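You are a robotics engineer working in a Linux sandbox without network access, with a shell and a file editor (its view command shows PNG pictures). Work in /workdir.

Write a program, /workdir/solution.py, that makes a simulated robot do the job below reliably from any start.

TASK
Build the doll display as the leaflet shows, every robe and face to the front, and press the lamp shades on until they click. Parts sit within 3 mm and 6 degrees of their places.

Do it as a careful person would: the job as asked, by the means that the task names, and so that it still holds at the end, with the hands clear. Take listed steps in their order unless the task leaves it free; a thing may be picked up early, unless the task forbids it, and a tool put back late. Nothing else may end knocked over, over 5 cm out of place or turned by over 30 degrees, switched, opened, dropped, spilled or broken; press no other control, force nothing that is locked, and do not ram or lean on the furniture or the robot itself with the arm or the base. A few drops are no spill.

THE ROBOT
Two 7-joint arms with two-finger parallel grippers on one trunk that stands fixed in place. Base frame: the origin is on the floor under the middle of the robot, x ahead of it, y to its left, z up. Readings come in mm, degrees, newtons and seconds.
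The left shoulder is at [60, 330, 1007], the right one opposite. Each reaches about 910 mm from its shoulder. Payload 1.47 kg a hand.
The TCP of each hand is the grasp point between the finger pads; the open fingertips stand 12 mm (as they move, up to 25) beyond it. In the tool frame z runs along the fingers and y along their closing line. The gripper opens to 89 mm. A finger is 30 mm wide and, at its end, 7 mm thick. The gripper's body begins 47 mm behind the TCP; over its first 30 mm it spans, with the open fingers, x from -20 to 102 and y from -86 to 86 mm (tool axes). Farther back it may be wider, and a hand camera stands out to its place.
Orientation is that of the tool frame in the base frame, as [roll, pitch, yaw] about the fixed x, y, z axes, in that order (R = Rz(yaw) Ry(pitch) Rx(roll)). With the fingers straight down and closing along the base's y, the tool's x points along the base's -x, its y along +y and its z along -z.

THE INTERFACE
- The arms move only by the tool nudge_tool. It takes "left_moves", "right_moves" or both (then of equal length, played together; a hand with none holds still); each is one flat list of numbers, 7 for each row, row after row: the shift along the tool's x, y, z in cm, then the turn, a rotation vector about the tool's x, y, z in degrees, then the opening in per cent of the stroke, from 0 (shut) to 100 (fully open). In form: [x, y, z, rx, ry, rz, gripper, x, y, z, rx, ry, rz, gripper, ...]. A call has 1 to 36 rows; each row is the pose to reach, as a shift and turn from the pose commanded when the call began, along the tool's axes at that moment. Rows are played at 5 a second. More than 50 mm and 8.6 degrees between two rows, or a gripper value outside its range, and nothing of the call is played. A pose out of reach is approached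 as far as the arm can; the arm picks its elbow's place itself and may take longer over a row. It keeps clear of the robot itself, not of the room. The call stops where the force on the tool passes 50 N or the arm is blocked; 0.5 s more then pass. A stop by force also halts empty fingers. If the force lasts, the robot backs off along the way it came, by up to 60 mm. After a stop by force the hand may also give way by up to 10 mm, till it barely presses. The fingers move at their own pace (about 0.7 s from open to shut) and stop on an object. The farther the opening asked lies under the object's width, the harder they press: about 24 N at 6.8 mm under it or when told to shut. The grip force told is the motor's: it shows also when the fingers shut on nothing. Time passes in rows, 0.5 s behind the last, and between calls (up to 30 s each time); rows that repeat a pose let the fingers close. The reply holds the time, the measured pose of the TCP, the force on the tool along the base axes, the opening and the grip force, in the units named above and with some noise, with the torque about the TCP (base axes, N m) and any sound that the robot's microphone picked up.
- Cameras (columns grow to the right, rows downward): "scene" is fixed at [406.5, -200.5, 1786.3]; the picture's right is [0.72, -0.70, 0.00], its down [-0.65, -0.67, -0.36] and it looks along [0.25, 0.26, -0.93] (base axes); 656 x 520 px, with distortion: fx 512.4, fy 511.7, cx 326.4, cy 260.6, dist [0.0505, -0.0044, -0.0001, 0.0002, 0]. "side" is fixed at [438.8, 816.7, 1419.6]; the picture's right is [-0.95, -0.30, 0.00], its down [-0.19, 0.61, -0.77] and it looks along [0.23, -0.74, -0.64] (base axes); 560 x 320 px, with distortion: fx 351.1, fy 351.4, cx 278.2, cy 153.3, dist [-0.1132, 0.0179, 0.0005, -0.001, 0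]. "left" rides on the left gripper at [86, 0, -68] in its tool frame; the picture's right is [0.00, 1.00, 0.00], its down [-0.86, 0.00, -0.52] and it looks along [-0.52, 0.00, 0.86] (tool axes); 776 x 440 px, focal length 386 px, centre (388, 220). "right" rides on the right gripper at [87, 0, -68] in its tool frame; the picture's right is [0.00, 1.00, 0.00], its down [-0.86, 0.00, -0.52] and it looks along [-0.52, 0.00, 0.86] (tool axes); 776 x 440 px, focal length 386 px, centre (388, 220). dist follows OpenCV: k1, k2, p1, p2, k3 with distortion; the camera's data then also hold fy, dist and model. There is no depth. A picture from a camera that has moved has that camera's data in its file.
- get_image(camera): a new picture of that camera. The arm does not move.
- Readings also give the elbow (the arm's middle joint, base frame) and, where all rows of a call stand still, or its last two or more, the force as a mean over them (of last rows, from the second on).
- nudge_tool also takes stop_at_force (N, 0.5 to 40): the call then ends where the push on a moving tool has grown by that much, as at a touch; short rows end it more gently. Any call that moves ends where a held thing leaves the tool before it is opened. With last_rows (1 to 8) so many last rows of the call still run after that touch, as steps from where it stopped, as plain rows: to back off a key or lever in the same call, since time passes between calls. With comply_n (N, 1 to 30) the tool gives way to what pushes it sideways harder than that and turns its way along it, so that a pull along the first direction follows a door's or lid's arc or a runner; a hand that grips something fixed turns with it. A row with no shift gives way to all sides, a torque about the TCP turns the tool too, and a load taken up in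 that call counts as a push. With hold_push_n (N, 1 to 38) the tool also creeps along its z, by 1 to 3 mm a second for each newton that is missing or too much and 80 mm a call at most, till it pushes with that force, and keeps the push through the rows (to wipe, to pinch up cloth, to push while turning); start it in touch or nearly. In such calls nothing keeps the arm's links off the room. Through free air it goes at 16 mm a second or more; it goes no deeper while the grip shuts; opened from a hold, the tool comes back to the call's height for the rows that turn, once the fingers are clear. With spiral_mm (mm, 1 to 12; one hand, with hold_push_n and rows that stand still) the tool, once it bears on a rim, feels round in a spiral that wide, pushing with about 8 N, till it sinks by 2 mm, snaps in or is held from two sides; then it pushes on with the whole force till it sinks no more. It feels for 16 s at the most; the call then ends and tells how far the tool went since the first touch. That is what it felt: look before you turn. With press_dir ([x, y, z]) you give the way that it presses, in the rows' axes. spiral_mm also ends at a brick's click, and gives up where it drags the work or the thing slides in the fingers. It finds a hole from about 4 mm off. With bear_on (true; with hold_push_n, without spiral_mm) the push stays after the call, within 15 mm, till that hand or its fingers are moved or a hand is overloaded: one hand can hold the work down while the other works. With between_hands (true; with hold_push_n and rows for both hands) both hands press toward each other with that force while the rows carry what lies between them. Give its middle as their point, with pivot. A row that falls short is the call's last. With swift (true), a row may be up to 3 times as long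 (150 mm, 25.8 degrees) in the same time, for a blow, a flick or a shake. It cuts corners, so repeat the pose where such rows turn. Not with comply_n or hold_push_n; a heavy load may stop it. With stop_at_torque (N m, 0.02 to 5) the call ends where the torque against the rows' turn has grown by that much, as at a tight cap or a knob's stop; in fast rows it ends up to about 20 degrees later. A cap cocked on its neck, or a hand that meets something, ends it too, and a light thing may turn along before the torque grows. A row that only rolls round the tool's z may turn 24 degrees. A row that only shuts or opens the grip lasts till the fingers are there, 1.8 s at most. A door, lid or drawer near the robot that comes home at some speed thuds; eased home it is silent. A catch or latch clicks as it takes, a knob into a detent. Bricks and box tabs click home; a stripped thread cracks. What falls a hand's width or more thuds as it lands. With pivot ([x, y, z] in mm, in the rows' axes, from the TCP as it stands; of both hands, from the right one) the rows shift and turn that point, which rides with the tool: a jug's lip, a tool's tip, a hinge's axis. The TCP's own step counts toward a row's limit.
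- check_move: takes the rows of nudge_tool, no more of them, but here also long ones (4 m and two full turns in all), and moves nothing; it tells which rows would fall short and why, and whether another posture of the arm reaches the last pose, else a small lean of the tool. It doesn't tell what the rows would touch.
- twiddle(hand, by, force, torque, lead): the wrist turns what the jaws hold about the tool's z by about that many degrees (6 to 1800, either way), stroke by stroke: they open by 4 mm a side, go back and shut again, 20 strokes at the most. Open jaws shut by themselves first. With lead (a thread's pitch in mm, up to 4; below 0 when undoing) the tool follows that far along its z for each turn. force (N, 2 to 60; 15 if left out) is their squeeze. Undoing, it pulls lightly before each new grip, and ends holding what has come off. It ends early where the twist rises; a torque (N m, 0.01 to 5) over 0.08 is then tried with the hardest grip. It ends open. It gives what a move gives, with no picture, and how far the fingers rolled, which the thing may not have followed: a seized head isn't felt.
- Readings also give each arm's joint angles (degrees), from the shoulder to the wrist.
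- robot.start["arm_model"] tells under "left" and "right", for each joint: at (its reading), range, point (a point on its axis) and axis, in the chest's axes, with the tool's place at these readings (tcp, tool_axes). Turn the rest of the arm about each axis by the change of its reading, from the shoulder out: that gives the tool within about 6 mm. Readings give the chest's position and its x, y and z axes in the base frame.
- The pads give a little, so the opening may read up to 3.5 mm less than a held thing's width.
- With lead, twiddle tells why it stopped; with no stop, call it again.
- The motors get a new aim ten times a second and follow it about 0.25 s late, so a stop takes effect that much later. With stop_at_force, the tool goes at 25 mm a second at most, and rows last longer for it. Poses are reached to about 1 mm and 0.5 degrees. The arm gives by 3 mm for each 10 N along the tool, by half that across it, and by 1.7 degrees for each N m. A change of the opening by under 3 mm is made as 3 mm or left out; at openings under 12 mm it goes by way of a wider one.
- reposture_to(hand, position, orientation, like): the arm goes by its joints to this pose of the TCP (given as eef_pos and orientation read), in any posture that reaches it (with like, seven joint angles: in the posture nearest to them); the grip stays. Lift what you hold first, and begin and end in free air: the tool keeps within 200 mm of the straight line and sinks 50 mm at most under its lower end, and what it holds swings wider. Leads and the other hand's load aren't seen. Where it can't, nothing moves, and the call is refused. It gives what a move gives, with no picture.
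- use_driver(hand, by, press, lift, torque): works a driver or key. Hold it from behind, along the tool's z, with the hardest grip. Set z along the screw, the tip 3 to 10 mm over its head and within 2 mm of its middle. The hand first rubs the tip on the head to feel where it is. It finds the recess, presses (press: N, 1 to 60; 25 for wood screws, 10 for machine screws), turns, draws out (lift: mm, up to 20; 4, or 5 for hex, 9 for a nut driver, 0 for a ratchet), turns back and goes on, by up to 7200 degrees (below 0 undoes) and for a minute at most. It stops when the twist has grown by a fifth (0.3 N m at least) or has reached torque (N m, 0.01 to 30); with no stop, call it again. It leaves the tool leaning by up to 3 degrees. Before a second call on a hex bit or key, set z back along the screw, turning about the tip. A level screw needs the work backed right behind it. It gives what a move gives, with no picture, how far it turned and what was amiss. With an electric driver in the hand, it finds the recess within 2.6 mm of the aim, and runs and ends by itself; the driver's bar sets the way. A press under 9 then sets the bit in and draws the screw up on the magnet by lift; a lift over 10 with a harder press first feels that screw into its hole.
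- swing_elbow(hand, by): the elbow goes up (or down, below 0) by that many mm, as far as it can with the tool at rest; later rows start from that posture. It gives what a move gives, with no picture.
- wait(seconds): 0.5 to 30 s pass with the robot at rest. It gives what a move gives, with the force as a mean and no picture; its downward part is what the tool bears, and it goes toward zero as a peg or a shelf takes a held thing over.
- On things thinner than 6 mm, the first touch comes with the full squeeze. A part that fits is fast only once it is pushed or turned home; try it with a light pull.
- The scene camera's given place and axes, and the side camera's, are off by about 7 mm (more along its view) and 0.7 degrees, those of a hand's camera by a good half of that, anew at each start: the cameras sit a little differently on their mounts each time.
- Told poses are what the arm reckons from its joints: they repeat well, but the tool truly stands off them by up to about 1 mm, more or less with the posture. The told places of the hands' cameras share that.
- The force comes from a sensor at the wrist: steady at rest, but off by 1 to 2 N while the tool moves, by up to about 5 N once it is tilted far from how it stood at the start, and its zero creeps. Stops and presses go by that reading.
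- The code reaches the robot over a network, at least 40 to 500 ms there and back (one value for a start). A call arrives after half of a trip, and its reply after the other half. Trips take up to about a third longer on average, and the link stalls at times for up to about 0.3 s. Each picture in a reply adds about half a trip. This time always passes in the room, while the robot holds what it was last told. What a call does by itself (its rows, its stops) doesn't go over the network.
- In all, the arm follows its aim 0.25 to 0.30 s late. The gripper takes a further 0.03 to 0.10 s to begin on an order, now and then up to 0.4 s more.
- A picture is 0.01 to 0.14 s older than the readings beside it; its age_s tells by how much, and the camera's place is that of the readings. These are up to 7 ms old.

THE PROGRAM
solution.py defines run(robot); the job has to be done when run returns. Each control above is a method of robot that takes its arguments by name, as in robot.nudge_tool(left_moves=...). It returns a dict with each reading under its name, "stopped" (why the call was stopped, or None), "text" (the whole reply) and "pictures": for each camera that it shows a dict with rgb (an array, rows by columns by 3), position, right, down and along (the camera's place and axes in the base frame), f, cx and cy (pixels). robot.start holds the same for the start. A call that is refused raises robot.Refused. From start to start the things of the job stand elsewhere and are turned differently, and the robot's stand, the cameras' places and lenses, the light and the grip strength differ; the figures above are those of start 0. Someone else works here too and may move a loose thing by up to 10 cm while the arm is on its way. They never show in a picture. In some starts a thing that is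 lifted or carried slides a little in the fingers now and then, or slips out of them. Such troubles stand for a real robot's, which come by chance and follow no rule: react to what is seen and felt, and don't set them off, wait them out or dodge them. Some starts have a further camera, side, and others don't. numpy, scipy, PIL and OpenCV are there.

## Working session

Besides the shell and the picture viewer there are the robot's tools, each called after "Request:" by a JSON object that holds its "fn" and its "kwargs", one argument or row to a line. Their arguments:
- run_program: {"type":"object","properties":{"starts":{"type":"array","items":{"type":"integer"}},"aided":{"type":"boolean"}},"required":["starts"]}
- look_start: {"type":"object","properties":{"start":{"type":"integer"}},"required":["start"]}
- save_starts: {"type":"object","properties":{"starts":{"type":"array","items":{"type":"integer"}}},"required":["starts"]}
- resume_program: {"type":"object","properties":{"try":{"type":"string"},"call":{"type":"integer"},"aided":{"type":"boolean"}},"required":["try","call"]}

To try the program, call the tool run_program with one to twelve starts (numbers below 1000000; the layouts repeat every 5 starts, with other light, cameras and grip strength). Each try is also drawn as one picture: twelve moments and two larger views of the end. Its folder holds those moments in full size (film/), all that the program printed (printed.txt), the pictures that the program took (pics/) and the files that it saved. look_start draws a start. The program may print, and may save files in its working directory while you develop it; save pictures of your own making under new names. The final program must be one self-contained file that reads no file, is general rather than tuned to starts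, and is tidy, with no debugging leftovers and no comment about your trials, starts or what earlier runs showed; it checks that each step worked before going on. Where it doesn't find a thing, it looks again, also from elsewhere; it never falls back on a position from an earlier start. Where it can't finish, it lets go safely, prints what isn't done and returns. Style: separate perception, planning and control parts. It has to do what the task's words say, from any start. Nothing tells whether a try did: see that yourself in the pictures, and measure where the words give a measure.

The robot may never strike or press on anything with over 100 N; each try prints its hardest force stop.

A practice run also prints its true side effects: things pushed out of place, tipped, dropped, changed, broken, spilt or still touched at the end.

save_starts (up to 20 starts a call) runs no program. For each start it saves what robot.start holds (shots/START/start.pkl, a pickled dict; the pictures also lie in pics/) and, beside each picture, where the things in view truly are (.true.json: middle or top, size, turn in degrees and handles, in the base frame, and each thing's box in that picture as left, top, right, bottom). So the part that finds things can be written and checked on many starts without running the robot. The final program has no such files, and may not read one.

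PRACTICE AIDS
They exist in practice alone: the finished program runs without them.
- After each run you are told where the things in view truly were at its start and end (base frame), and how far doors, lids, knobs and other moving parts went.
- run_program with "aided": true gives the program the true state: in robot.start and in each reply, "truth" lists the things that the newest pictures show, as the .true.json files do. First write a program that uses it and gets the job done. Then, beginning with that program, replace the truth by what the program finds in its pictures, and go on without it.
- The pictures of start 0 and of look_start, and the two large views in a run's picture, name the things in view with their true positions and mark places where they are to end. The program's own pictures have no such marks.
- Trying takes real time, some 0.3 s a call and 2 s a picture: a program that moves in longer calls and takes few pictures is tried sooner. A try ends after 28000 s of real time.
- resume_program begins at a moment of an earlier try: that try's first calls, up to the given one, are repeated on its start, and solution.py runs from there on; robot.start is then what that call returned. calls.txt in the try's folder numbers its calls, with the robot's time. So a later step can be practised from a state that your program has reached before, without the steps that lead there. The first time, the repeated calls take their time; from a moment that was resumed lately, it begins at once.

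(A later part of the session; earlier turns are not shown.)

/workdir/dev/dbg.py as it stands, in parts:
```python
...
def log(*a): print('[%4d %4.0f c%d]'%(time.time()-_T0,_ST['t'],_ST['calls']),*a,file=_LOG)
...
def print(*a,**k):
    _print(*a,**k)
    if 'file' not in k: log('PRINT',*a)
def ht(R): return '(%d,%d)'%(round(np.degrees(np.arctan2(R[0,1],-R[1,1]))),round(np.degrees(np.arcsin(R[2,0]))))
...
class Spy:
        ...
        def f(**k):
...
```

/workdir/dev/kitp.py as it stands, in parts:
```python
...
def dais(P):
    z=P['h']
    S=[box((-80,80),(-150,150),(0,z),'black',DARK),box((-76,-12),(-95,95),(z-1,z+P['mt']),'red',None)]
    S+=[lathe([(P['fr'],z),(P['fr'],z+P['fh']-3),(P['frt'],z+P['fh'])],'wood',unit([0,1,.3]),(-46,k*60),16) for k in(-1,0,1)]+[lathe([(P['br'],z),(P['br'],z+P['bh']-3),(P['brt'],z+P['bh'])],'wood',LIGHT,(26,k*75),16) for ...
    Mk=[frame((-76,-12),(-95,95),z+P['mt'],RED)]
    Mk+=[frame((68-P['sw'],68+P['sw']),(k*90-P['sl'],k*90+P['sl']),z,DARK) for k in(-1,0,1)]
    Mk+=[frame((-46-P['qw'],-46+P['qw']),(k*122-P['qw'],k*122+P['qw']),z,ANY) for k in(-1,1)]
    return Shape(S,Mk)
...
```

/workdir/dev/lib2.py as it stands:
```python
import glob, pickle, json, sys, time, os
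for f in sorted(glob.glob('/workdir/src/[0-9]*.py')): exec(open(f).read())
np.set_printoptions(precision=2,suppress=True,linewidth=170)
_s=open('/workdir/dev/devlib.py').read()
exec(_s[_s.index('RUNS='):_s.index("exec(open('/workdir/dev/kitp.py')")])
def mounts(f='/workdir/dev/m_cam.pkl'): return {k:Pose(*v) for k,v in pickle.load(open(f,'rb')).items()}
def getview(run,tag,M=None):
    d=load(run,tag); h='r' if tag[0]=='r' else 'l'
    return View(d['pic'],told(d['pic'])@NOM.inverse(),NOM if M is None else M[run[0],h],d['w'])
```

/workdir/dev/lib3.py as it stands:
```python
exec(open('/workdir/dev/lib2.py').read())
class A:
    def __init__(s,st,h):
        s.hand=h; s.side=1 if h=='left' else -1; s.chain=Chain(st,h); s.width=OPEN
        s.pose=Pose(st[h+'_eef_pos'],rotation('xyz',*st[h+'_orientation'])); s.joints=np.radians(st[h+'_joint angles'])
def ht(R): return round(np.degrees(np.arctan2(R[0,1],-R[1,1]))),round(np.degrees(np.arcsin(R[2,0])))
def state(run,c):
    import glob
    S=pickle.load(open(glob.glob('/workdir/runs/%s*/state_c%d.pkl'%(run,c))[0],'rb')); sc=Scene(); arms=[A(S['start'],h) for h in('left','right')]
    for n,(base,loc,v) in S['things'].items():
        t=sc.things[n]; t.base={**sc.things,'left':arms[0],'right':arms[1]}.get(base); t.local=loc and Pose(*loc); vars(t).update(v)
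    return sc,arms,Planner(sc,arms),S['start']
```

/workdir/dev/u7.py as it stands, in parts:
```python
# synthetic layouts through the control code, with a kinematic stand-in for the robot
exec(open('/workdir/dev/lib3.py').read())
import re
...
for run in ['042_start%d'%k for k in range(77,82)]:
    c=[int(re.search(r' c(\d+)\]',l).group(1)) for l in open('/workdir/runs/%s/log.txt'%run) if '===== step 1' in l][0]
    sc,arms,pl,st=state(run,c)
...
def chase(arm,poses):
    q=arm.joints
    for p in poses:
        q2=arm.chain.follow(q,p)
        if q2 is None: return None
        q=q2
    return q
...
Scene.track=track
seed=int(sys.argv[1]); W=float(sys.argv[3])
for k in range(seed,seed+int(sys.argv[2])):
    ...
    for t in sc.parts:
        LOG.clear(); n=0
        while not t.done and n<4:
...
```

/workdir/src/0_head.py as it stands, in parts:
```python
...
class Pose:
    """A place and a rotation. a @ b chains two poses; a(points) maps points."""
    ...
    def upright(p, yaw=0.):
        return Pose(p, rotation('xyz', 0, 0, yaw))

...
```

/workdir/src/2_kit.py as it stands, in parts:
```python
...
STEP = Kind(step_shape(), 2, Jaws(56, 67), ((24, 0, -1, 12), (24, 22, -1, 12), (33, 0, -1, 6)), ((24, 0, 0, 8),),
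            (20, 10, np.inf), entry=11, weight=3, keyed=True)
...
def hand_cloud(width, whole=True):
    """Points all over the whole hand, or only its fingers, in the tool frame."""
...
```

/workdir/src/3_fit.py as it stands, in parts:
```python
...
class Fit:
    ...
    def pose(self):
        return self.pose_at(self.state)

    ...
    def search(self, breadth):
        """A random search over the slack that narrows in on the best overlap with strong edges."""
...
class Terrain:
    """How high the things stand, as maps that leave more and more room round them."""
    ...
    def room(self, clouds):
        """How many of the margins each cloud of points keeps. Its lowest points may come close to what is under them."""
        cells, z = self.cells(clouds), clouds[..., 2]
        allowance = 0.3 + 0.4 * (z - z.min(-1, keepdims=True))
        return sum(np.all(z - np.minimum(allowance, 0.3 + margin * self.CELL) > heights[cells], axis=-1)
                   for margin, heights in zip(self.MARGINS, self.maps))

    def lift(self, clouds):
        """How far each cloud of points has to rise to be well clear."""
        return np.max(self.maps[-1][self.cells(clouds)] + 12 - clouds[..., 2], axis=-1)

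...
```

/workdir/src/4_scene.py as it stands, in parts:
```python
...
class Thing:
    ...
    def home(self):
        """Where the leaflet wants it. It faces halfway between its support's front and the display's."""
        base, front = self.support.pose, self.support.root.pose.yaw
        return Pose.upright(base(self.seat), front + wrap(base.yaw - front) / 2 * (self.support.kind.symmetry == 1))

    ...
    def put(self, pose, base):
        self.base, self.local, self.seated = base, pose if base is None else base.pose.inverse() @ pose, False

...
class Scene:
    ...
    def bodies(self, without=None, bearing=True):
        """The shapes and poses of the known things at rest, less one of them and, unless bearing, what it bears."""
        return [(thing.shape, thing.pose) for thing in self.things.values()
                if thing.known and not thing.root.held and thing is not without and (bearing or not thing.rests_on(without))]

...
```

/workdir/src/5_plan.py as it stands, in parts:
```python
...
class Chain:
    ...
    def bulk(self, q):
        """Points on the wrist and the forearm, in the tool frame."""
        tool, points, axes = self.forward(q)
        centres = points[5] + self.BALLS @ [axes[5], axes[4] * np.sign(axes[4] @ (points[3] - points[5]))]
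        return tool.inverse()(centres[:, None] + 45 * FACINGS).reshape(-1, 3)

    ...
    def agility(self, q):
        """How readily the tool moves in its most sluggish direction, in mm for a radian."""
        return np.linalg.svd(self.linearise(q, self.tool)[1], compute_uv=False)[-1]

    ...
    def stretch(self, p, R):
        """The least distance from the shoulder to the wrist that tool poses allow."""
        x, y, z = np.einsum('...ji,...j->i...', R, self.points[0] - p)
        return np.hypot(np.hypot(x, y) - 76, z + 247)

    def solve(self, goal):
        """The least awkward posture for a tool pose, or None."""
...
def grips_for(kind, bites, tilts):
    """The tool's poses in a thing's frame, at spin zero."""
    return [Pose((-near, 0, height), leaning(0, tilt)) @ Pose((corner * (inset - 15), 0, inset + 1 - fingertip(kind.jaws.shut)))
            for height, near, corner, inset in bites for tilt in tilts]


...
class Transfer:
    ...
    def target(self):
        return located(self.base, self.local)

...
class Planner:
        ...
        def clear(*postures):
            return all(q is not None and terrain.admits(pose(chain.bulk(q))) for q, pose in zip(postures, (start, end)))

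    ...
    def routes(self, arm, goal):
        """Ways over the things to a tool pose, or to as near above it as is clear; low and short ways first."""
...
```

```bash
cd /workdir && export OMP_NUM_THREADS=1; (timeout 570 python3 dev/u7.py 6 36 1.4 > /tmp/a.txt 2>&1 &) ; timeout 570 python3 dev/u7.py 42 36 1.1 > /tmp/b.txt 2>&1; sleep 5; cat /tmp/a.txt /tmp/b.txt | wc -l; grep -hv ' \[\] [0-9]*s' /tmp/a.txt /tmp/b.txt | cut -c1-330
```

```text
72
8 dais [720  77  -2] ["right shade[ 607 -411  -38] x2 ['swing', 'the hand found no way']"] 16s
10 dais [744  49   5] ["pink tree[584 408 -39] x1 ['swing']"] 15s
11 dais [712  59   1] ["middle leaf[744 318  -1] x1 ['swing']"] 14s
12 dais [717  75  -4] ["pink body[ 808 -303   26] x1 ['swing']", "yellow body[ 577 -154  -27] x1 ['swing']"] 14s
13 dais [741  72   5] ["purple body[ 598 -259    6] x2 ['the hand found no way']", "right leaf[744 328   0] x1 ['swing']", "pink tree[620 406 -21] x1 ['swing']"] 16s
14 dais [739  55   3] ["right stem[623 313  -6] x1 ['swing']", "right leaf[749 318   0] x4 ['swing', 'the hand found no way'] FAILED", "pink tree[620 430 -11] x1 ['swing']"] 17s
15 dais [734  71  -2] ["pink tree[628 450  45] x1 ['swing']"] 15s
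16 dais [729  57  -6] ["purple body[ 550 -246   -5] x1 ['swing']", "right shade[ 614 -397   16] x1 ['swing']"] 15s
17 dais [740  47   1] ["yellow body[ 583 -132  -35] x1 ['swing']", "pink tree[640 426 -28] x1 ['swing']"] 14s
18 dais [723  67  -3] ["pink tree[603 449  -8] x1 ['swing']"] 15s
20 dais [718  58  -6] ["pink body[ 821 -259   37] x1 ['swing']", "yellow body[ 527 -172  -38] x1 ['swing']"] 15s
22 dais [721  49  -6] ["yellow body[ 524 -161  -40] x1 ['swing']"] 15s
24 dais [720  56   1] ["pink tree[635 460 -17] x1 ['swing']"] 14s
25 dais [713  42  -4] ["right shade[ 613 -367  -57] x2 ['the hand found no way']"] 15s
27 dais [734  53  -6] ["pink tree[545 464   5] x2 ['the hand found no way']"] 16s
28 dais [740  73   4] ["step[561  37   2] x1 ['swing']"] 14s
30 dais [716  57  -6] ["pink tree[565 389 -12] x2 ['the hand found no way']"] 14s
32 dais [713  62  -1] ["step[553  78  -9] x1 ['swing']"] 14s
35 dais [720  58   7] ["pink tree[632 494   1] x1 ['swing']"] 14s
36 dais [714  56   6] ["purple body[ 602 -268  -14] x1 ['swing']"] 14s
39 dais [727  61  -5] ["pink body[ 841 -251   29] x1 ['swing']"] 15s
40 dais [735  66   7] ["purple body[ 544 -237  -12] x2 ['the hand found no way']"] 14s
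48 dais [723  62   0] ["step[550  45  -4] x1 ['swing']"] 14s
49 dais [722  62  -1] ["pink tree[597 433 -18] x1 ['swing']"] 14s
51 dais [740  54  -2] ['step[560  26   8] x4 [] FAILED'] 20s
52 dais [730  61   0] ["right leaf[749 323  -2] x4 ['swing', 'the hand found no way'] FAILED", "middle leaf[749 323  -2] x1 ['swing']"] 17s
53 dais [711  65  -1] ["right stem[611 342  -2] x2 ['the hand found no way']"] 15s
57 dais [732  59   4] ["yellow body[ 576 -150  -35] x2 ['the hand found no way']"] 15s
58 dais [721  70  -3] ["pink tree[592 372 -24] x1 ['swing']"] 16s
60 dais [721  46  -5] ["purple body[ 542 -230  -29] x2 ['the hand found no way']"] 14s
63 dais [728  73  -3] ["pink tree[596 455 -28] x1 ['swing']"] 16s
65 dais [713  60  -1] ["yellow body[ 568 -150  -30] x1 ['swing']"] 14s
67 dais [724  49   0] ["yellow body[ 531 -151  -30] x1 ['swing']"] 14s
68 dais [726  69   2] ["purple body[ 582 -243   -5] x1 ['swing']", "pink tree[553 477   6] x2 ['swing', 'the hand found no way']"] 14s
70 dais [723  66  -2] ["yellow body[ 560 -166  -34] x1 ['swing']"] 14s
71 dais [719  60   3] ["step[581  36   6] x1 ['swing']"] 14s
72 dais [737  46  -3] ["yellow body[ 564 -129  -29] x2 ['the hand found no way']"] 15s
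74 dais [739  60   2] ["pink tree[585 488  -4] x1 ['swing']"] 15s
76 dais [736  73   2] ["step[545  25  -5] x1 ['swing']", "yellow body[ 571 -160  -35] x2 ['the hand found no way']"] 15s
```

```bash
cd /workdir && grep -c "SWING WITH" runs/042*/log.txt | tr '\n' ' '; grep -h "check:" runs/042*/log.txt | cut -c18-140 | sed -E 's/[0-9.]+/N/g' | sort | uniq -c; cat >> dev/u7.py <<'P'
P
python3 - <<'P'
s=open('/workdir/dev/u7.py').read()
s=s.replace("seed=int(sys.argv[1])","""import os
TR=os.environ.get('TR')
def tr_(cls,name,f):
    old=getattr(cls,name)
    def new(*a,**k):
        r=old(*a,**k)
        if TR and TR in CUR[0]: print('    ',name,*f(r,*a,**k))
        return r
    setattr(cls,name,new)
CUR=['']; np.set_printoptions(precision=0,suppress=True,linewidth=200)
def st_(arm,p): return int(arm.chain.stretch(p.p,p.R))
tr_(Planner,'transfer',lambda r,s,t:(t.held,r.arm.hand,ht((t.pose@r.grip).R),ht((r.target@r.grip).R),getattr(r.base,'name',None),r.target.p,'str',st_(r.arm,t.pose@r.grip),st_(r.arm,r.target@r.grip),np.degrees(r.posture)) if r else ())
tr_(Builder,'glide',lambda r,s,a,g:(r,a.hand,a.pose.p,'->',g.p,ht(g.R),np.degrees(a.joints),'' if r else [(max(st_(a,p) for p in rt),int(max(p.p[2] for p in rt)),next((i for i in range(len(rt)) if chase(a,rt[:i+1]) is None),None),len(rt)) for rt in s.planner.routes(a,g)]))
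tr_(Arm,'swing_to',lambda r,a,g,q:(r,g.p,np.degrees(a.joints)))
seed=int(sys.argv[1])""").replace("LOG.clear(); n=0","LOG.clear(); n=0; CUR[0]=t.name")
open('/workdir/dev/u7.py','w').write(s)
P
export OMP_NUM_THREADS=1; TR="step" python3 dev/u7.py 51 1 1.1 | grep -E "transfer False|dais \[" | cut -c1-200 & TR="right leaf" python3 dev/u7.py 52 1 1.1 | head -14| cut -c1-220; wait
```

```text
runs/042_start77/log.txt:1 runs/042_start78/log.txt:1 runs/042_start79/log.txt:0 runs/042_start80/log.txt:0 runs/042_start81/log.txt:2 runs/042_start82/log.txt:0 runs/042_start83/log.txt:0 runs/042_start84/log.txt:0 runs/042_start85/log.txt:0 runs/042_start86/log.txt:0       2    check: right hand would fall short: row N (row N: the arm is stretched; short by N mm and N degrees; another postur
      1  check: left hand would fall short: row N, N, N, N, N, N, N, N, N, N, N, N (row N: joint N at its end (N is at th
     transfer False left (-82, 45) (-93, 45) None [590.  30. 740.] str 426 482 [-33.  56.  57. 121.  -1.   9. -77.]
     transfer False right (87, 45) (87, 45) None [590.  30. 740.] str 483 483 [-20.  59.  53. 107.   3.  16. -81.]
     transfer False right (87, 45) (87, 45) None [590.  30. 740.] str 483 483 [-20.  59.  53. 107.   3.  16. -81.]
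     transfer False right (87, 45) (87, 45) None [590.  30. 740.] str 483 483 [-20.  59.  53. 107.   3.  16. -81.]
51 dais [740  54  -2] ['step[560  26   8] x4 [] FAILED'] 20s
     transfer False left (-92, 37) (1, 40) dais [799. -27. 746.] str 629 622 [-19.  59.  28.  51.  14.  78. -99.]
     glide True right [751. -48. 990.] -> [751. -48. 990.] (1, 45) [ 62.  41. -47.  90.  19.  20.  17.] 
     swing_to True [ 450. -400. 1080.] [ -7. -32.  -4. 134.   2.  58. -12.]
     swing_to True [717. 271. 990.] [-22.  47.  30.  56.  16.  83. -96.]
     glide True left [747. 268. 940.] -> [747. 268. 936.] (-92, 37) [-18.  58.  28.  44.  13.  84. -96.] 
     transfer True left (-92, 40) (1, 40) dais [799. -27. 746.] str 635 622 [ 40.  60. -21.  56.  -7.  32.  40.]
     glide True left [ 762.  -28. 1050.] -> [762. -28. 918.] (1, 40) [ 38.  43. -11.  58. -17.  46.  41.] 
     transfer True left (1, 40) (1, 40) dais [799. -27. 746.] str 618 622 [ 40.  60. -21.  56.  -7.  32.  40.]
     glide False left [ 762.  -28. 1050.] -> [802. -27. 918.] (1, 40) [ 38.  43. -11.  58. -17.  46.  41.] [(650, 1049, 2, 3), (650, 1049, 13, 14), (650, 1049, 15, 16)]
     swing_to True [ 739.    3. 1145.] [ 42.  36. -21.  56.  -8.  55.  32.]
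     glide False left [ 739.    3. 1145.] -> [802. -27. 918.] (1, 40) [ 42.  36. -21.  56.  -8.  55.  32.] [(648, 1145, 4, 5), (650, 1145, 12, 13), (650, 1145, 15, 16)]
     transfer True left (1, 40) (1, 40) dais [799. -27. 746.] str 621 622 [ 40.  60. -21.  56.  -7.  32.  40.]
     glide True left [ 762.  -28. 1050.] -> [762. -28. 918.] (1, 40) [ 43.  44. -21.  58.  -8.  45.  37.] 
     transfer True left (1, 40) (1, 40) dais [799. -27. 746.] str 618 622 [ 40.  60. -21.  56.  -7.  32.  40.]
```

```bash
cd /workdir && cat > /tmp/t.py <<'P'
exec(open('/workdir/dev/lib3.py').read())
import re
np.set_printoptions(precision=0,suppress=True,linewidth=200)
run='042_start77'
c=[int(re.search(r' c(\d+)\]',l).group(1)) for l in open('/workdir/runs/%s/log.txt'%run) if '===== step 1' in l][0]
sc,arms,pl,st=state(run,c); t=sc.things['step']; ch=arms[0].chain
sc.dais.put(Pose.upright((740,54,740),-2),None); T=Terrain(sc.bodies(t))
for bite in STEP.bites+((24,40,-1,12),):
  for tilt in (35,40,45,50,55):
    g=t.home@Pose.upright((0,0,0),-90)@grips_for(STEP,[bite],[tilt])[0]; q=ch.solve(g)
    print(bite,tilt,'%.1f'%ch.stretch(g.p,g.R),T.room(g(hand_cloud(67))),q is not None and (np.degrees(q),int(ch.agility(q)),T.lift(g(ch.bulk(q)))))
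print(np.degrees(ch.low),np.degrees(ch.high))
P
OMP_NUM_THREADS=1 python3 /tmp/t.py; grep -h "stretched; short" runs/04[23]*/log.txt | head -3 | cut -c1-300
```

```text
(24, 0, -1, 12) 35 647.9 5 False
(24, 0, -1, 12) 40 645.9 5 False
(24, 0, -1, 12) 45 644.7 5 False
(24, 0, -1, 12) 50 644.4 3 False
(24, 0, -1, 12) 55 645.0 0 False
(24, 22, -1, 12) 35 644.8 5 False
(24, 22, -1, 12) 40 643.3 5 (array([ -2.,  77.,  33.,  38.,   9.,  65., -90.]), 25, np.float64(9.696833079164207))
(24, 22, -1, 12) 45 642.6 3 (array([ -4.,  78.,  36.,  39.,  11.,  65., -93.]), 27, np.float64(25.89163913967525))
(24, 22, -1, 12) 50 642.8 0 (array([ -6.,  80.,  40.,  39.,  12.,  65., -95.]), 27, np.float64(48.92936564534193))
(24, 22, -1, 12) 55 643.8 0 (array([ -8.,  83.,  45.,  37.,  12.,  66., -97.]), 24, np.float64(66.86820216322371))
(33, 0, -1, 6) 35 647.9 5 False
(33, 0, -1, 6) 40 645.4 5 False
(33, 0, -1, 6) 45 643.8 5 (array([ -2.,  78.,  37.,  37.,  10.,  65., -90.]), 24, np.float64(10.91505932638563))
(33, 0, -1, 6) 50 643.1 4 (array([ -4.,  79.,  40.,  38.,  12.,  64., -93.]), 26, np.float64(27.859307978386937))
(33, 0, -1, 6) 55 643.2 0 (array([ -7.,  81.,  44.,  38.,  13.,  65., -95.]), 26, np.float64(45.62419013014187))
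(24, 40, -1, 12) 35 642.8 5 (array([ -1.,  75.,  28.,  39.,   8.,  66., -89.]), 26, np.float64(-7.053009384150755))
(24, 40, -1, 12) 40 641.7 5 (array([ -3.,  76.,  32.,  40.,  10.,  65., -91.]), 29, np.float64(8.290998135558425))
(24, 40, -1, 12) 45 641.5 1 (array([ -6.,  77.,  35.,  40.,  12.,  65., -94.]), 29, np.float64(30.48784978510139))
(24, 40, -1, 12) 50 642.0 1 (array([ -8.,  80.,  39.,  40.,  13.,  66., -96.]), 28, np.float64(47.56764695134234))
(24, 40, -1, 12) 55 643.3 0 (array([-10.,  83.,  44.,  38.,  12.,  67., -98.]), 25, np.float64(65.41641381086788))
[-175. -116. -175.   28. -175.  -95. -175.] [175. 118. 175. 181. 175. 178. 175.]
[1038  748 c467]    check: right hand would fall short: row 2 (row 2: the arm is stretched; short by 36.0 mm and 0.0 degrees; another posture of the arm reaches the last pose)
[1038  748 c468]    check: right hand would fall short: row 2 (row 2: the arm is stretched; short by 36.0 mm and 0.0 degrees; another posture of the arm reaches the last pose)
[ 181  160 c93]    check: left hand would fall short: row 3 (row 3: the arm is stretched; short by 4.0 mm and 0.0 degrees; no clear posture reaches the last pose from here; it does with the tool turned by [3.0, -30.0, -3.0] degrees about the base axes)
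```

```bash
cd /workdir && ls && wc -l src/*.py
```

```text
dev
pics
runs
shots
solution.py
src
src_036
src_037b
src_038
src_041
src_043
start0
    80 src/0_head.py
   143 src/1_solids.py
   241 src/2_kit.py
   446 src/3_fit.py
   257 src/4_scene.py
   327 src/5_plan.py
   469 src/6_control.py
  1963 total
```

```bash
cd /workdir && cat src/5_plan.py
```

```text
# ------------------------------------------------------------------------------------------------ planning

CRUISE = TABLE + 250  # a hand at this height is clear of all things


class Chain:
    """Kinematics of one arm, from the model that the robot tells."""
    REACH = 644
    EASE = np.array([0.15, 0.15, 0.7, 0.0, 1.0, 0.1, 0.25])
    SEED = np.radians([0, 20, 0, 110, 0, 30, 0])
    # The wrist and the forearm as balls, whose centres lie so far along the sixth and the fifth joint's axes.
    BALLS = np.array([(-15, 0), (25, 0), (62, 0), (65, 45), (68, 90), (58, 130), (35, 170), (12, 205), (0, 240)])

    def __init__(self, start, hand):
        model = start['arm_model'][hand]
        chest, axes = np.array(start['chest position']), np.array(start['chest axes']).T
        self.at = np.radians(model['at'])
        self.points = np.array(model['point']) @ axes.T + chest
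        self.axes = unit(np.array(model['axis']) @ axes.T)
        self.tool = Pose(axes @ np.array(model['tcp']) + chest,
                         Rotation.from_matrix(axes @ np.array(model['tool_axes']).T).as_matrix())
        self.low, self.high = np.radians(model['range']).T
        self.low[3] = np.radians(28)
        self.cross = [np.cross(np.eye(3), axis) for axis in self.axes]

    def forward(self, q):
        """The tool's pose, and each joint's point and axis, at joint angles q (radians)."""
        R, t, points, axes = np.eye(3), np.zeros(3), [], []
        for point, axis, cross, angle in zip(self.points, self.axes, self.cross, q - self.at):
            points.append(R @ point + t)
            axes.append(R @ axis)
            turn = np.eye(3) + np.sin(angle) * cross + (1 - np.cos(angle)) * cross @ cross
            R, t = R @ turn, R @ (point - turn @ point) + t
        return Pose(t, R) @ self.tool, np.array(points), np.array(axes)

    def bulk(self, q):
        """Points on the wrist and the forearm, in the tool frame."""
        tool, points, axes = self.forward(q)
        centres = points[5] + self.BALLS @ [axes[5], axes[4] * np.sign(axes[4] @ (points[3] - points[5]))]
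        return tool.inverse()(centres[:, None] + 45 * FACINGS).reshape(-1, 3)

    def linearise(self, q, goal):
        """By how much the tool misses a goal (a degree counts as 5 mm), and how the joints move it."""
        tool, points, axes = self.forward(q)
        return np.r_[goal.p - tool.p, 5 * tool.turn_to(goal)], np.r_[np.cross(axes, tool.p - points).T, np.degrees(5) * axes.T]

    def agility(self, q):
        """How readily the tool moves in its most sluggish direction, in mm for a radian."""
        return np.linalg.svd(self.linearise(q, self.tool)[1], compute_uv=False)[-1]

    def strain(self, q):
        """Residuals that grow with an awkward posture, and their slopes."""
        margin = np.radians([25, 20, 25, 14, 25, 20, 25])
        over = np.maximum(q - self.high + margin, 0) + np.minimum(q - self.low - margin, 0)
        return np.r_[self.EASE * q, 6 * over], np.r_[np.diag(self.EASE), np.diag(6. * (over != 0))]

    def stretch(self, p, R):
        """The least distance from the shoulder to the wrist that tool poses allow."""
        x, y, z = np.einsum('...ji,...j->i...', R, self.points[0] - p)
        return np.hypot(np.hypot(x, y) - 76, z + 247)

    def solve(self, goal):
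        """The least awkward posture for a tool pose, or None."""
        if self.stretch(goal.p, goal.R) > self.REACH:
            return None
        q = self.SEED
        for _ in range(50):
            miss, slopes = self.linearise(q, goal)
            strain, bend = self.strain(q)
            damping = (0.3 + 2 * np.linalg.norm(miss)) * np.eye(7)
            step = np.linalg.solve(slopes.T @ slopes + bend.T @ bend + damping, slopes.T @ miss - bend.T @ strain)
            size = np.abs(step).max()
            q = np.clip(q + step * min(1, 0.25 / size), self.low, self.high)
            if size < 2e-3:
                break
        return q if np.linalg.norm(miss) < 1 else None

    def follow(self, q, goal):
        """The posture in which the arm arrives when rows lead its tool straight to a goal; None if it doesn't."""
        if q is None:
            return None
        start = self.forward(q)[0]
        steps = int(np.linalg.norm(self.linearise(q, goal)[0]) / 20) + 2
        for share in np.minimum(np.arange(1, steps + 3) / steps, 1):
            miss, slopes = self.linearise(q, start.toward(goal, share))
            q = q + slopes.T @ np.linalg.solve(slopes @ slopes.T + 4 * np.eye(6), miss)
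            if np.any(q < self.low) or np.any(q > self.high - 0.1):
                return None
        return q if np.linalg.norm(miss) < 1 else None


def grips_for(kind, bites, tilts):
    """The tool's poses in a thing's frame, at spin zero."""
    return [Pose((-near, 0, height), leaning(0, tilt)) @ Pose((corner * (inset - 15), 0, inset + 1 - fingertip(kind.jaws.shut)))
            for height, near, corner, inset in bites for tilt in tilts]


def pinches(shape, pose):
    """Tool poses at which the pads meet a shape from opposite sides in any way, each with its width and what speaks against it.

    The shape's two sides are mapped in cells of 2 mm. The pads must meet much the same width whether they are a little off or not.
    """
    def covered(sides, half, lag):
        return np.maximum.accumulate(maximum_filter1d(sides, 2 * half + 1, axis=-2), axis=-1)[..., ::2, lag:lag + sides.shape[-1] - 2]

    skin = pose(np.concatenate([points for solid in shape.solids for points in (solid.points, solid.surface(shape.radius / 20)[0])]))
    for R in leaning(*np.mgrid[-180:180:10, 0:61:20].reshape(2, -1)):
        local, middle = skin @ R, pose(shape.centre) @ R
        corner = local.min(0) - (14, 0, 0)
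        x, _, z = ((local - corner) // 2).astype(int).T
        sides = np.full((2, x.max() + 8, z.max() + 4), -9999.)
        np.maximum.at(sides, ([[0], [1]], x, z), np.outer((1, -1), local[:, 1]))
        inner, outer, chord = covered(sides, 6, 0), covered(sides, 8, 2), covered(maximum_filter(sides[0], 5) + sides[1], 6, 0)
        doubt = outer.sum(0) - np.minimum(inner.sum(0), chord)
        for i, k in np.argwhere((doubt < 2.5) & (np.minimum(inner.sum(0), chord) > 7) & (chord < OPEN - 7)):
            width = inner[:, i, k].sum()
            at = np.array([corner[0] + 4 * i + 1, inner[0, i, k] - width / 2, corner[2] + 2 * k + 5 - fingertip(width)])
            if R[2] @ at + fingertip(width) * R[2, 2] - 13 * abs(R[2, 0]) > TABLE:
                yield Pose(R @ at, R), width, doubt[i, k] + width / 30 + abs(at[0] - middle[0]) / 12


def pointing(point, R):
    """The tool's pose at which the lower corner of the shut fingers lies at a point."""
    tips = hand_cloud(0, False)
    return Pose(point - R @ (tips[np.argmin(tips @ R[2])] * (1, 0, 1)), R)


@dataclass
class Transfer:
    """How a thing is gripped at its start (the tool's pose is in the thing's frame), where it is let go, and how far it then sinks."""
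    arm: object
    posture: np.ndarray
    jaws: Jaws
    start: Pose
    grip: Pose
    base: object
    local: Pose
    sink: float = 0

    @property
    def target(self):
        return located(self.base, self.local)

    def taking(self, pose):
        """The tool's pose for the grip when the thing turns out to be a little off its start. The hand doesn't roll with it."""
        hub = self.grip(12 * UP) * UP
        return (self.start @ self.grip).turned(self.start.turn_to(pose) * UP, self.start(hub)).shifted(pose(hub) - self.start(hub))


class Planner:
    """Chooses grips, resting places and ways through the air."""
    ROOM_MERIT = np.array([-np.inf, 0, 3, 5, 6, 6.5])

    def __init__(self, scene, arms):
        self.scene, self.arms = scene, arms
        self.latest = None  # the tool's pose that the last plan leads to first
        self.shunned = []   # such poses that didn't work out

    def rate(self, kind, jaws, pose, grips, terrain, spins=SPINS):
        """How well each arm could hold a thing at a pose, by arm, spin and grip."""
        spins = pose.R @ rotation('xyz', 0, 0, np.arange(spins) * 360 / spins)
        R = spins[:, None] @ np.array([grip.R for grip in grips])
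        p = pose.p + np.array([grip.p for grip in grips]) @ spins.transpose(0, 2, 1)
        stretch = np.array([arm.chain.stretch(p, R) for arm in self.arms])
        tilt, heading = np.degrees(np.arcsin(R[..., 2, 0].clip(-1, 1))), np.arctan2(R[..., 0, 1], -R[..., 1, 1])
        merit = -np.abs(tilt - kind.tilt) / 8 - heading ** 2 / 2 - np.maximum(stretch - 590, 0) / 15 - 40 * R[..., 2, 1] ** 2
        merit[(stretch > Chain.REACH - 4) | (np.abs(R[..., 2, 1]) > 0.45) | (R[..., 2, 2] > 0.1) | (tilt < -47)] = -np.inf
        for tool in self.shunned:
            merit -= 4 * ((np.linalg.norm(p - tool.p, axis=-1) < 20) & (np.sum(R * tool.R, axis=(-2, -1)) > 2.9))
        usable = np.isfinite(merit).any(0)
        cloud = np.r_[hand_cloud(jaws.open), hand_cloud(jaws.shut, False)]
        if usable.any():
            clouds = cloud @ R[usable].transpose(0, 2, 1).astype(np.float32) + p[usable, None].astype(np.float32)
            merit[:, usable] += self.ROOM_MERIT[terrain.room(clouds)]
        return merit

    def posture(self, chain, start, end, terrain):
        """The posture at one tool pose from which the arm gets on best to another, with a cost; (inf, None) without any."""
        def clear(*postures):
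            return all(q is not None and terrain.admits(pose(chain.bulk(q))) for q, pose in zip(postures, (start, end)))

        first, last = chain.solve(start), chain.solve(end)
        overhead = max(chain.stretch(pose.p + terrain.lift(pose(hand_cloud(OPEN))) * UP, pose.R) for pose in (start, end))
        if overhead > chain.REACH + 3 or not clear(first, last):
            return np.inf, None
        options = [(6, first)]
        for pair in (first, chain.follow(first, end)), (chain.follow(last, start), last):
            if clear(*pair):
                options.append((max(0, 65 - min(map(chain.agility, pair))) / 8, pair[0]))
        return min(options, key=lambda option: option[0])

    def free_spots(self, thing, R, terrain):
        """Poses for a thing, turned by R, at places on the table with room round them; the handiest first."""
        start, shape = thing.source, thing.shape
        points, normals, _ = shape.spots
        footprint = np.r_[points, points + 25 * normals] @ R.T * (1, 1, 0) + 12.5 * UP
        middle, foot = R @ shape.centre * (1, 1, 0), (shape.points @ R[2]).min() * UP
        spots = [np.array([x, y, TABLE]) for x in range(560, 760, 30) for y in range(-420, 520, 30)]
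        spots = [spot for spot in spots if terrain.lift(spot - middle + footprint) < 0]
        spots.sort(key=lambda spot: np.hypot(2 * (spot[0] - 580), spot[1] - (thing.home.p[1] + start.p[1]) / 2))
        return [Pose(spot - middle - foot, R) for spot in spots]

    def destinations(self, thing, terrain):
        """Groups of places for a thing, as (base, pose, cost of each turn about its axis), the better groups first.

        Where the fingers have no room at its home, it may be let go part of the way in; a leaf between two others then leans
        forward. Failing that, it goes to where it can be gripped anew: upright or, at last, lying so that it can be stood up.
        """
        turns, kind, home = np.abs(wrap(np.arange(SPINS), SPINS)), thing.kind, thing.home
        right = np.where(np.arange(SPINS) % (SPINS // kind.symmetry) == 0, 0, np.inf)
        groups = [[(thing.support, home, right)]]
        if kind is LEAF:
            groups += [[(thing.support, home @ Pose((0.3, 0, 8), rotation('xyz', 0, -lean, 0)), right + lean / 2) for lean in (5, 6, 7)]]
        else:
            groups += [[(thing.support, home.shifted(height * UP), right + 2 * height) for height in (2, kind.entry / 2)]]
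        yield from groups
        places = [] if kind.keyed else [(thing.support, home, 0.5 * turns)]
        if thing.holder:
            places += [(thing.holder, Pose.upright(hole.p, hole.yaw if kind.keyed else home.yaw), right if kind.keyed else 0.5 * turns)
                       for hole in self.scene.free_holes(thing)]
        else:
            places += [(None, spot, 0.5 * turns) for spot in self.free_spots(thing, home.R, terrain)[:9:3]]
        yield places
        grips, (every, first, _) = grips_for(kind, kind.flanks, [-45, -40, -35, *range(50, 95, 5)]), kind.sides

        def merit(pose):
            return self.rate(kind, kind.jaws, pose, grips, terrain)[:, first::every].max(1)

        onward = np.max([merit(pose) for _, pose, _ in sum(groups, places)], axis=0)
        for lean in kind.repose, thing.source.tilt:
            spots = [spot for heading in range(0, 360, 60) for spot in self.free_spots(thing, rotation('ZY', heading, lean), terrain)[:24:6]]
            costs = [-np.max(merit(spot) + onward) for spot in spots]
            yield [(None, spots[k], np.full(SPINS, costs[k])) for k in np.argsort(costs)[:8]]

    def holds(self, thing, terrain):
        """Sets of grips by which a thing may be taken, the usual ones first: jaws, grips, and merits by arm, spin and grip."""
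        kind, pose, first_spin = thing.kind, thing.pose, np.where(np.arange(SPINS) == 0, 0, -np.inf)[:, None]
        if thing.held:
            yield thing.base.jaws, [thing.local.inverse()], np.array([first_spin - (0 if arm is thing.base else np.inf) for arm in self.arms])
            return
        bites, tilts = (kind.bites, range(-45, 70, 5)) if pose.tilt < 30 else (kind.flanks, range(-180, 180, 5))
        grips, (every, first, cost) = grips_for(kind, bites, tilts), kind.sides
        merit = self.rate(kind, kind.jaws, pose, grips, terrain) - 2.5 * np.repeat(np.arange(len(bites)), len(tilts))
        merit[:, np.arange(SPINS) % every != first] -= cost
        usable = np.flatnonzero(np.isfinite(merit).any((0, 1)))
        yield kind.jaws, [grips[k] for k in usable], merit[..., usable]
        itself, groups, sets = Terrain([(thing.shape, pose)]), defaultdict(list), []
        for tool, width, cost in pinches(thing.shape, pose) if thing.base is None and kind.weight < 1 else ():
            groups[Jaws(2 * round(width / 2), 2 * round(width / 2) + 7)].append((pose.inverse() @ tool, cost))
        for jaws, group in groups.items():
            grips, costs = zip(*group)
            merit = self.rate(kind, jaws, pose, grips, terrain, 1) - costs
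            best = [k for k in np.argsort(-merit.max((0, 1)))[:60] if itself.room((pose @ grips[k])(hand_cloud(jaws.open)))][:12]
            sets.append((jaws, [grips[k] for k in best], merit[..., best] + first_spin))
        yield from sorted(sets, key=lambda entry: -entry[2].max(initial=-np.inf))[:4]

    def transfer(self, thing):
        """The best way to bring a thing home or, where that can't be done in one go, nearer to it; None if there is none."""
        terrain = Terrain(self.scene.bodies(thing, bearing=False))
        options = (self.match(thing, *hold, places, terrain) for hold in self.holds(thing, terrain) if np.isfinite(hold[2]).any()
                   for places in self.destinations(thing, terrain) if places)
        found = next(filter(None, options), None)
        self.latest = found and (found.target if thing.held else found.start) @ found.grip
        return found

    def shun(self):
        """Makes later plans keep off the tool's pose that the last one led to."""
        self.shunned += [self.latest] if self.latest else []
        self.latest = None

    def match(self, thing, jaws, grips, take, places, terrain):
        """The best transfer by one of the grips to one of the places, or None."""
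        gives = [self.rate(thing.kind, jaws, pose, grips, terrain) for _, pose, _ in places]
        merit = np.array([[take + np.roll(give, -turn, axis=1) - cost for turn, cost in enumerate(costs)]
                          for give, (_, _, costs) in zip(gives, places)])
        best, found = -np.inf, None
        for index in np.argsort(-merit, axis=None)[:40]:
            if merit.flat[index] <= best:
                break
            place, turn, arm, spin, grip = np.unravel_index(index, merit.shape)
            (base, pose, _), arm = places[place], self.arms[arm]
            grip = Pose.upright((0, 0, 0), spin * 360 / SPINS) @ grips[grip]
            target = pose @ Pose.upright((0, 0, 0), turn * 360 / SPINS)
            cost, posture = self.posture(arm.chain, (target if thing.held else thing.pose) @ grip, target @ grip, terrain)
            if merit.flat[index] - cost > best:
                best, sink = merit.flat[index] - cost, target.p[2] - thing.home.p[2] if base is thing.support else 0
                found = Transfer(arm, posture, jaws, thing.pose, grip, base, base.pose.inverse() @ target if base else target, sink)
        return found

    def touch(self, point):
        """An arm, its posture and the tool's pose at which the shut fingers touch a point of the display."""
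        terrain, tool = Terrain(self.scene.bodies()), pointing(point, leaning(self.scene.dais.pose.yaw, 45))
        options = [(arm, *self.posture(arm.chain, tool.shifted(30 * UP), tool, terrain)) for arm in self.arms]
        arm, _, posture = min(options, key=lambda option: option[1] + np.linalg.norm(option[0].pose.p - point) / 100)
        return arm, posture, tool

    def routes(self, arm, goal):
        """Ways over the things to a tool pose, or to as near above it as is clear; low and short ways first."""
        held = self.scene.held_by(arm)
        terrain, cloud = Terrain(self.scene.bodies()), hand_cloud(round(arm.width))
        if held:
            cloud = np.concatenate([cloud] + [pose(points) for shape, pose in self.scene.load(held, held.local)
                                              for points in (shape.points[::3], shape.spots[0])])
        start, arrival, routes = arm.pose, arm.chain.follow(arm.joints, goal), []
        clouds = [np.r_[cloud, arm.chain.bulk(q)] for q in np.linspace(arm.joints, arm.joints if arrival is None else arrival, 9)]
        detours = [(x, y) for x in (580, 650) for y in range(-250, 450, 130)] if held else []
        for via in [(start.p[:2] + goal.p[:2]) / 2] + detours:
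            corners = np.array([start.p[:2], via, goal.p[:2]])
            along = np.r_[0, np.cumsum(np.linalg.norm(np.diff(corners, axis=0), axis=1) + 1e-3)]
            shares = np.linspace(0, 1, 2 + int(max(along[-1] / 22, np.linalg.norm(start.turn_to(goal)) / 5)))
            poses = [start.toward(goal, share) for share in shares]
            for pose, share in zip(poses, shares):
                pose.p[:2] = [np.interp(share * along[-1], along, coordinate) for coordinate in corners.T]
            z = maximum_filter1d([pose.p[2] + terrain.lift(pose(clouds[round(8 * share)])) for pose, share in zip(poses, shares)], 3)
            z[0], z[-1] = max(z[0], start.p[2]), max(z[-1], goal.p[2])
            z = np.maximum(np.minimum(np.maximum.accumulate(z), np.maximum.accumulate(z[::-1])[::-1]), np.linspace(z[0], z[-1], len(z)))
            routes.append((z.mean() + 0.15 * along[-1], [Pose((*pose.p[:2], height), pose.R) for pose, height in zip(poses, z)]))
        return [route for _, route in sorted(routes, key=lambda entry: entry[0])[:3]]

    def aloft(self, arm, pose, spare=15):
        """A tool pose over the given one that is clear of everything and leaves some of the reach to spare."""
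        held = self.scene.held_by(arm)
        pose = Pose((*pose.p[:2], max(pose.p[2], CRUISE + (held.shape.height if held else 0))), pose.R)
        for _ in range(30):
            if arm.chain.stretch(pose.p, pose.R) > Chain.REACH - spare:
                pose = pose.shifted(10 * unit((arm.chain.points[0] - pose.p) * (1, 1, 0)))
        return pose
```

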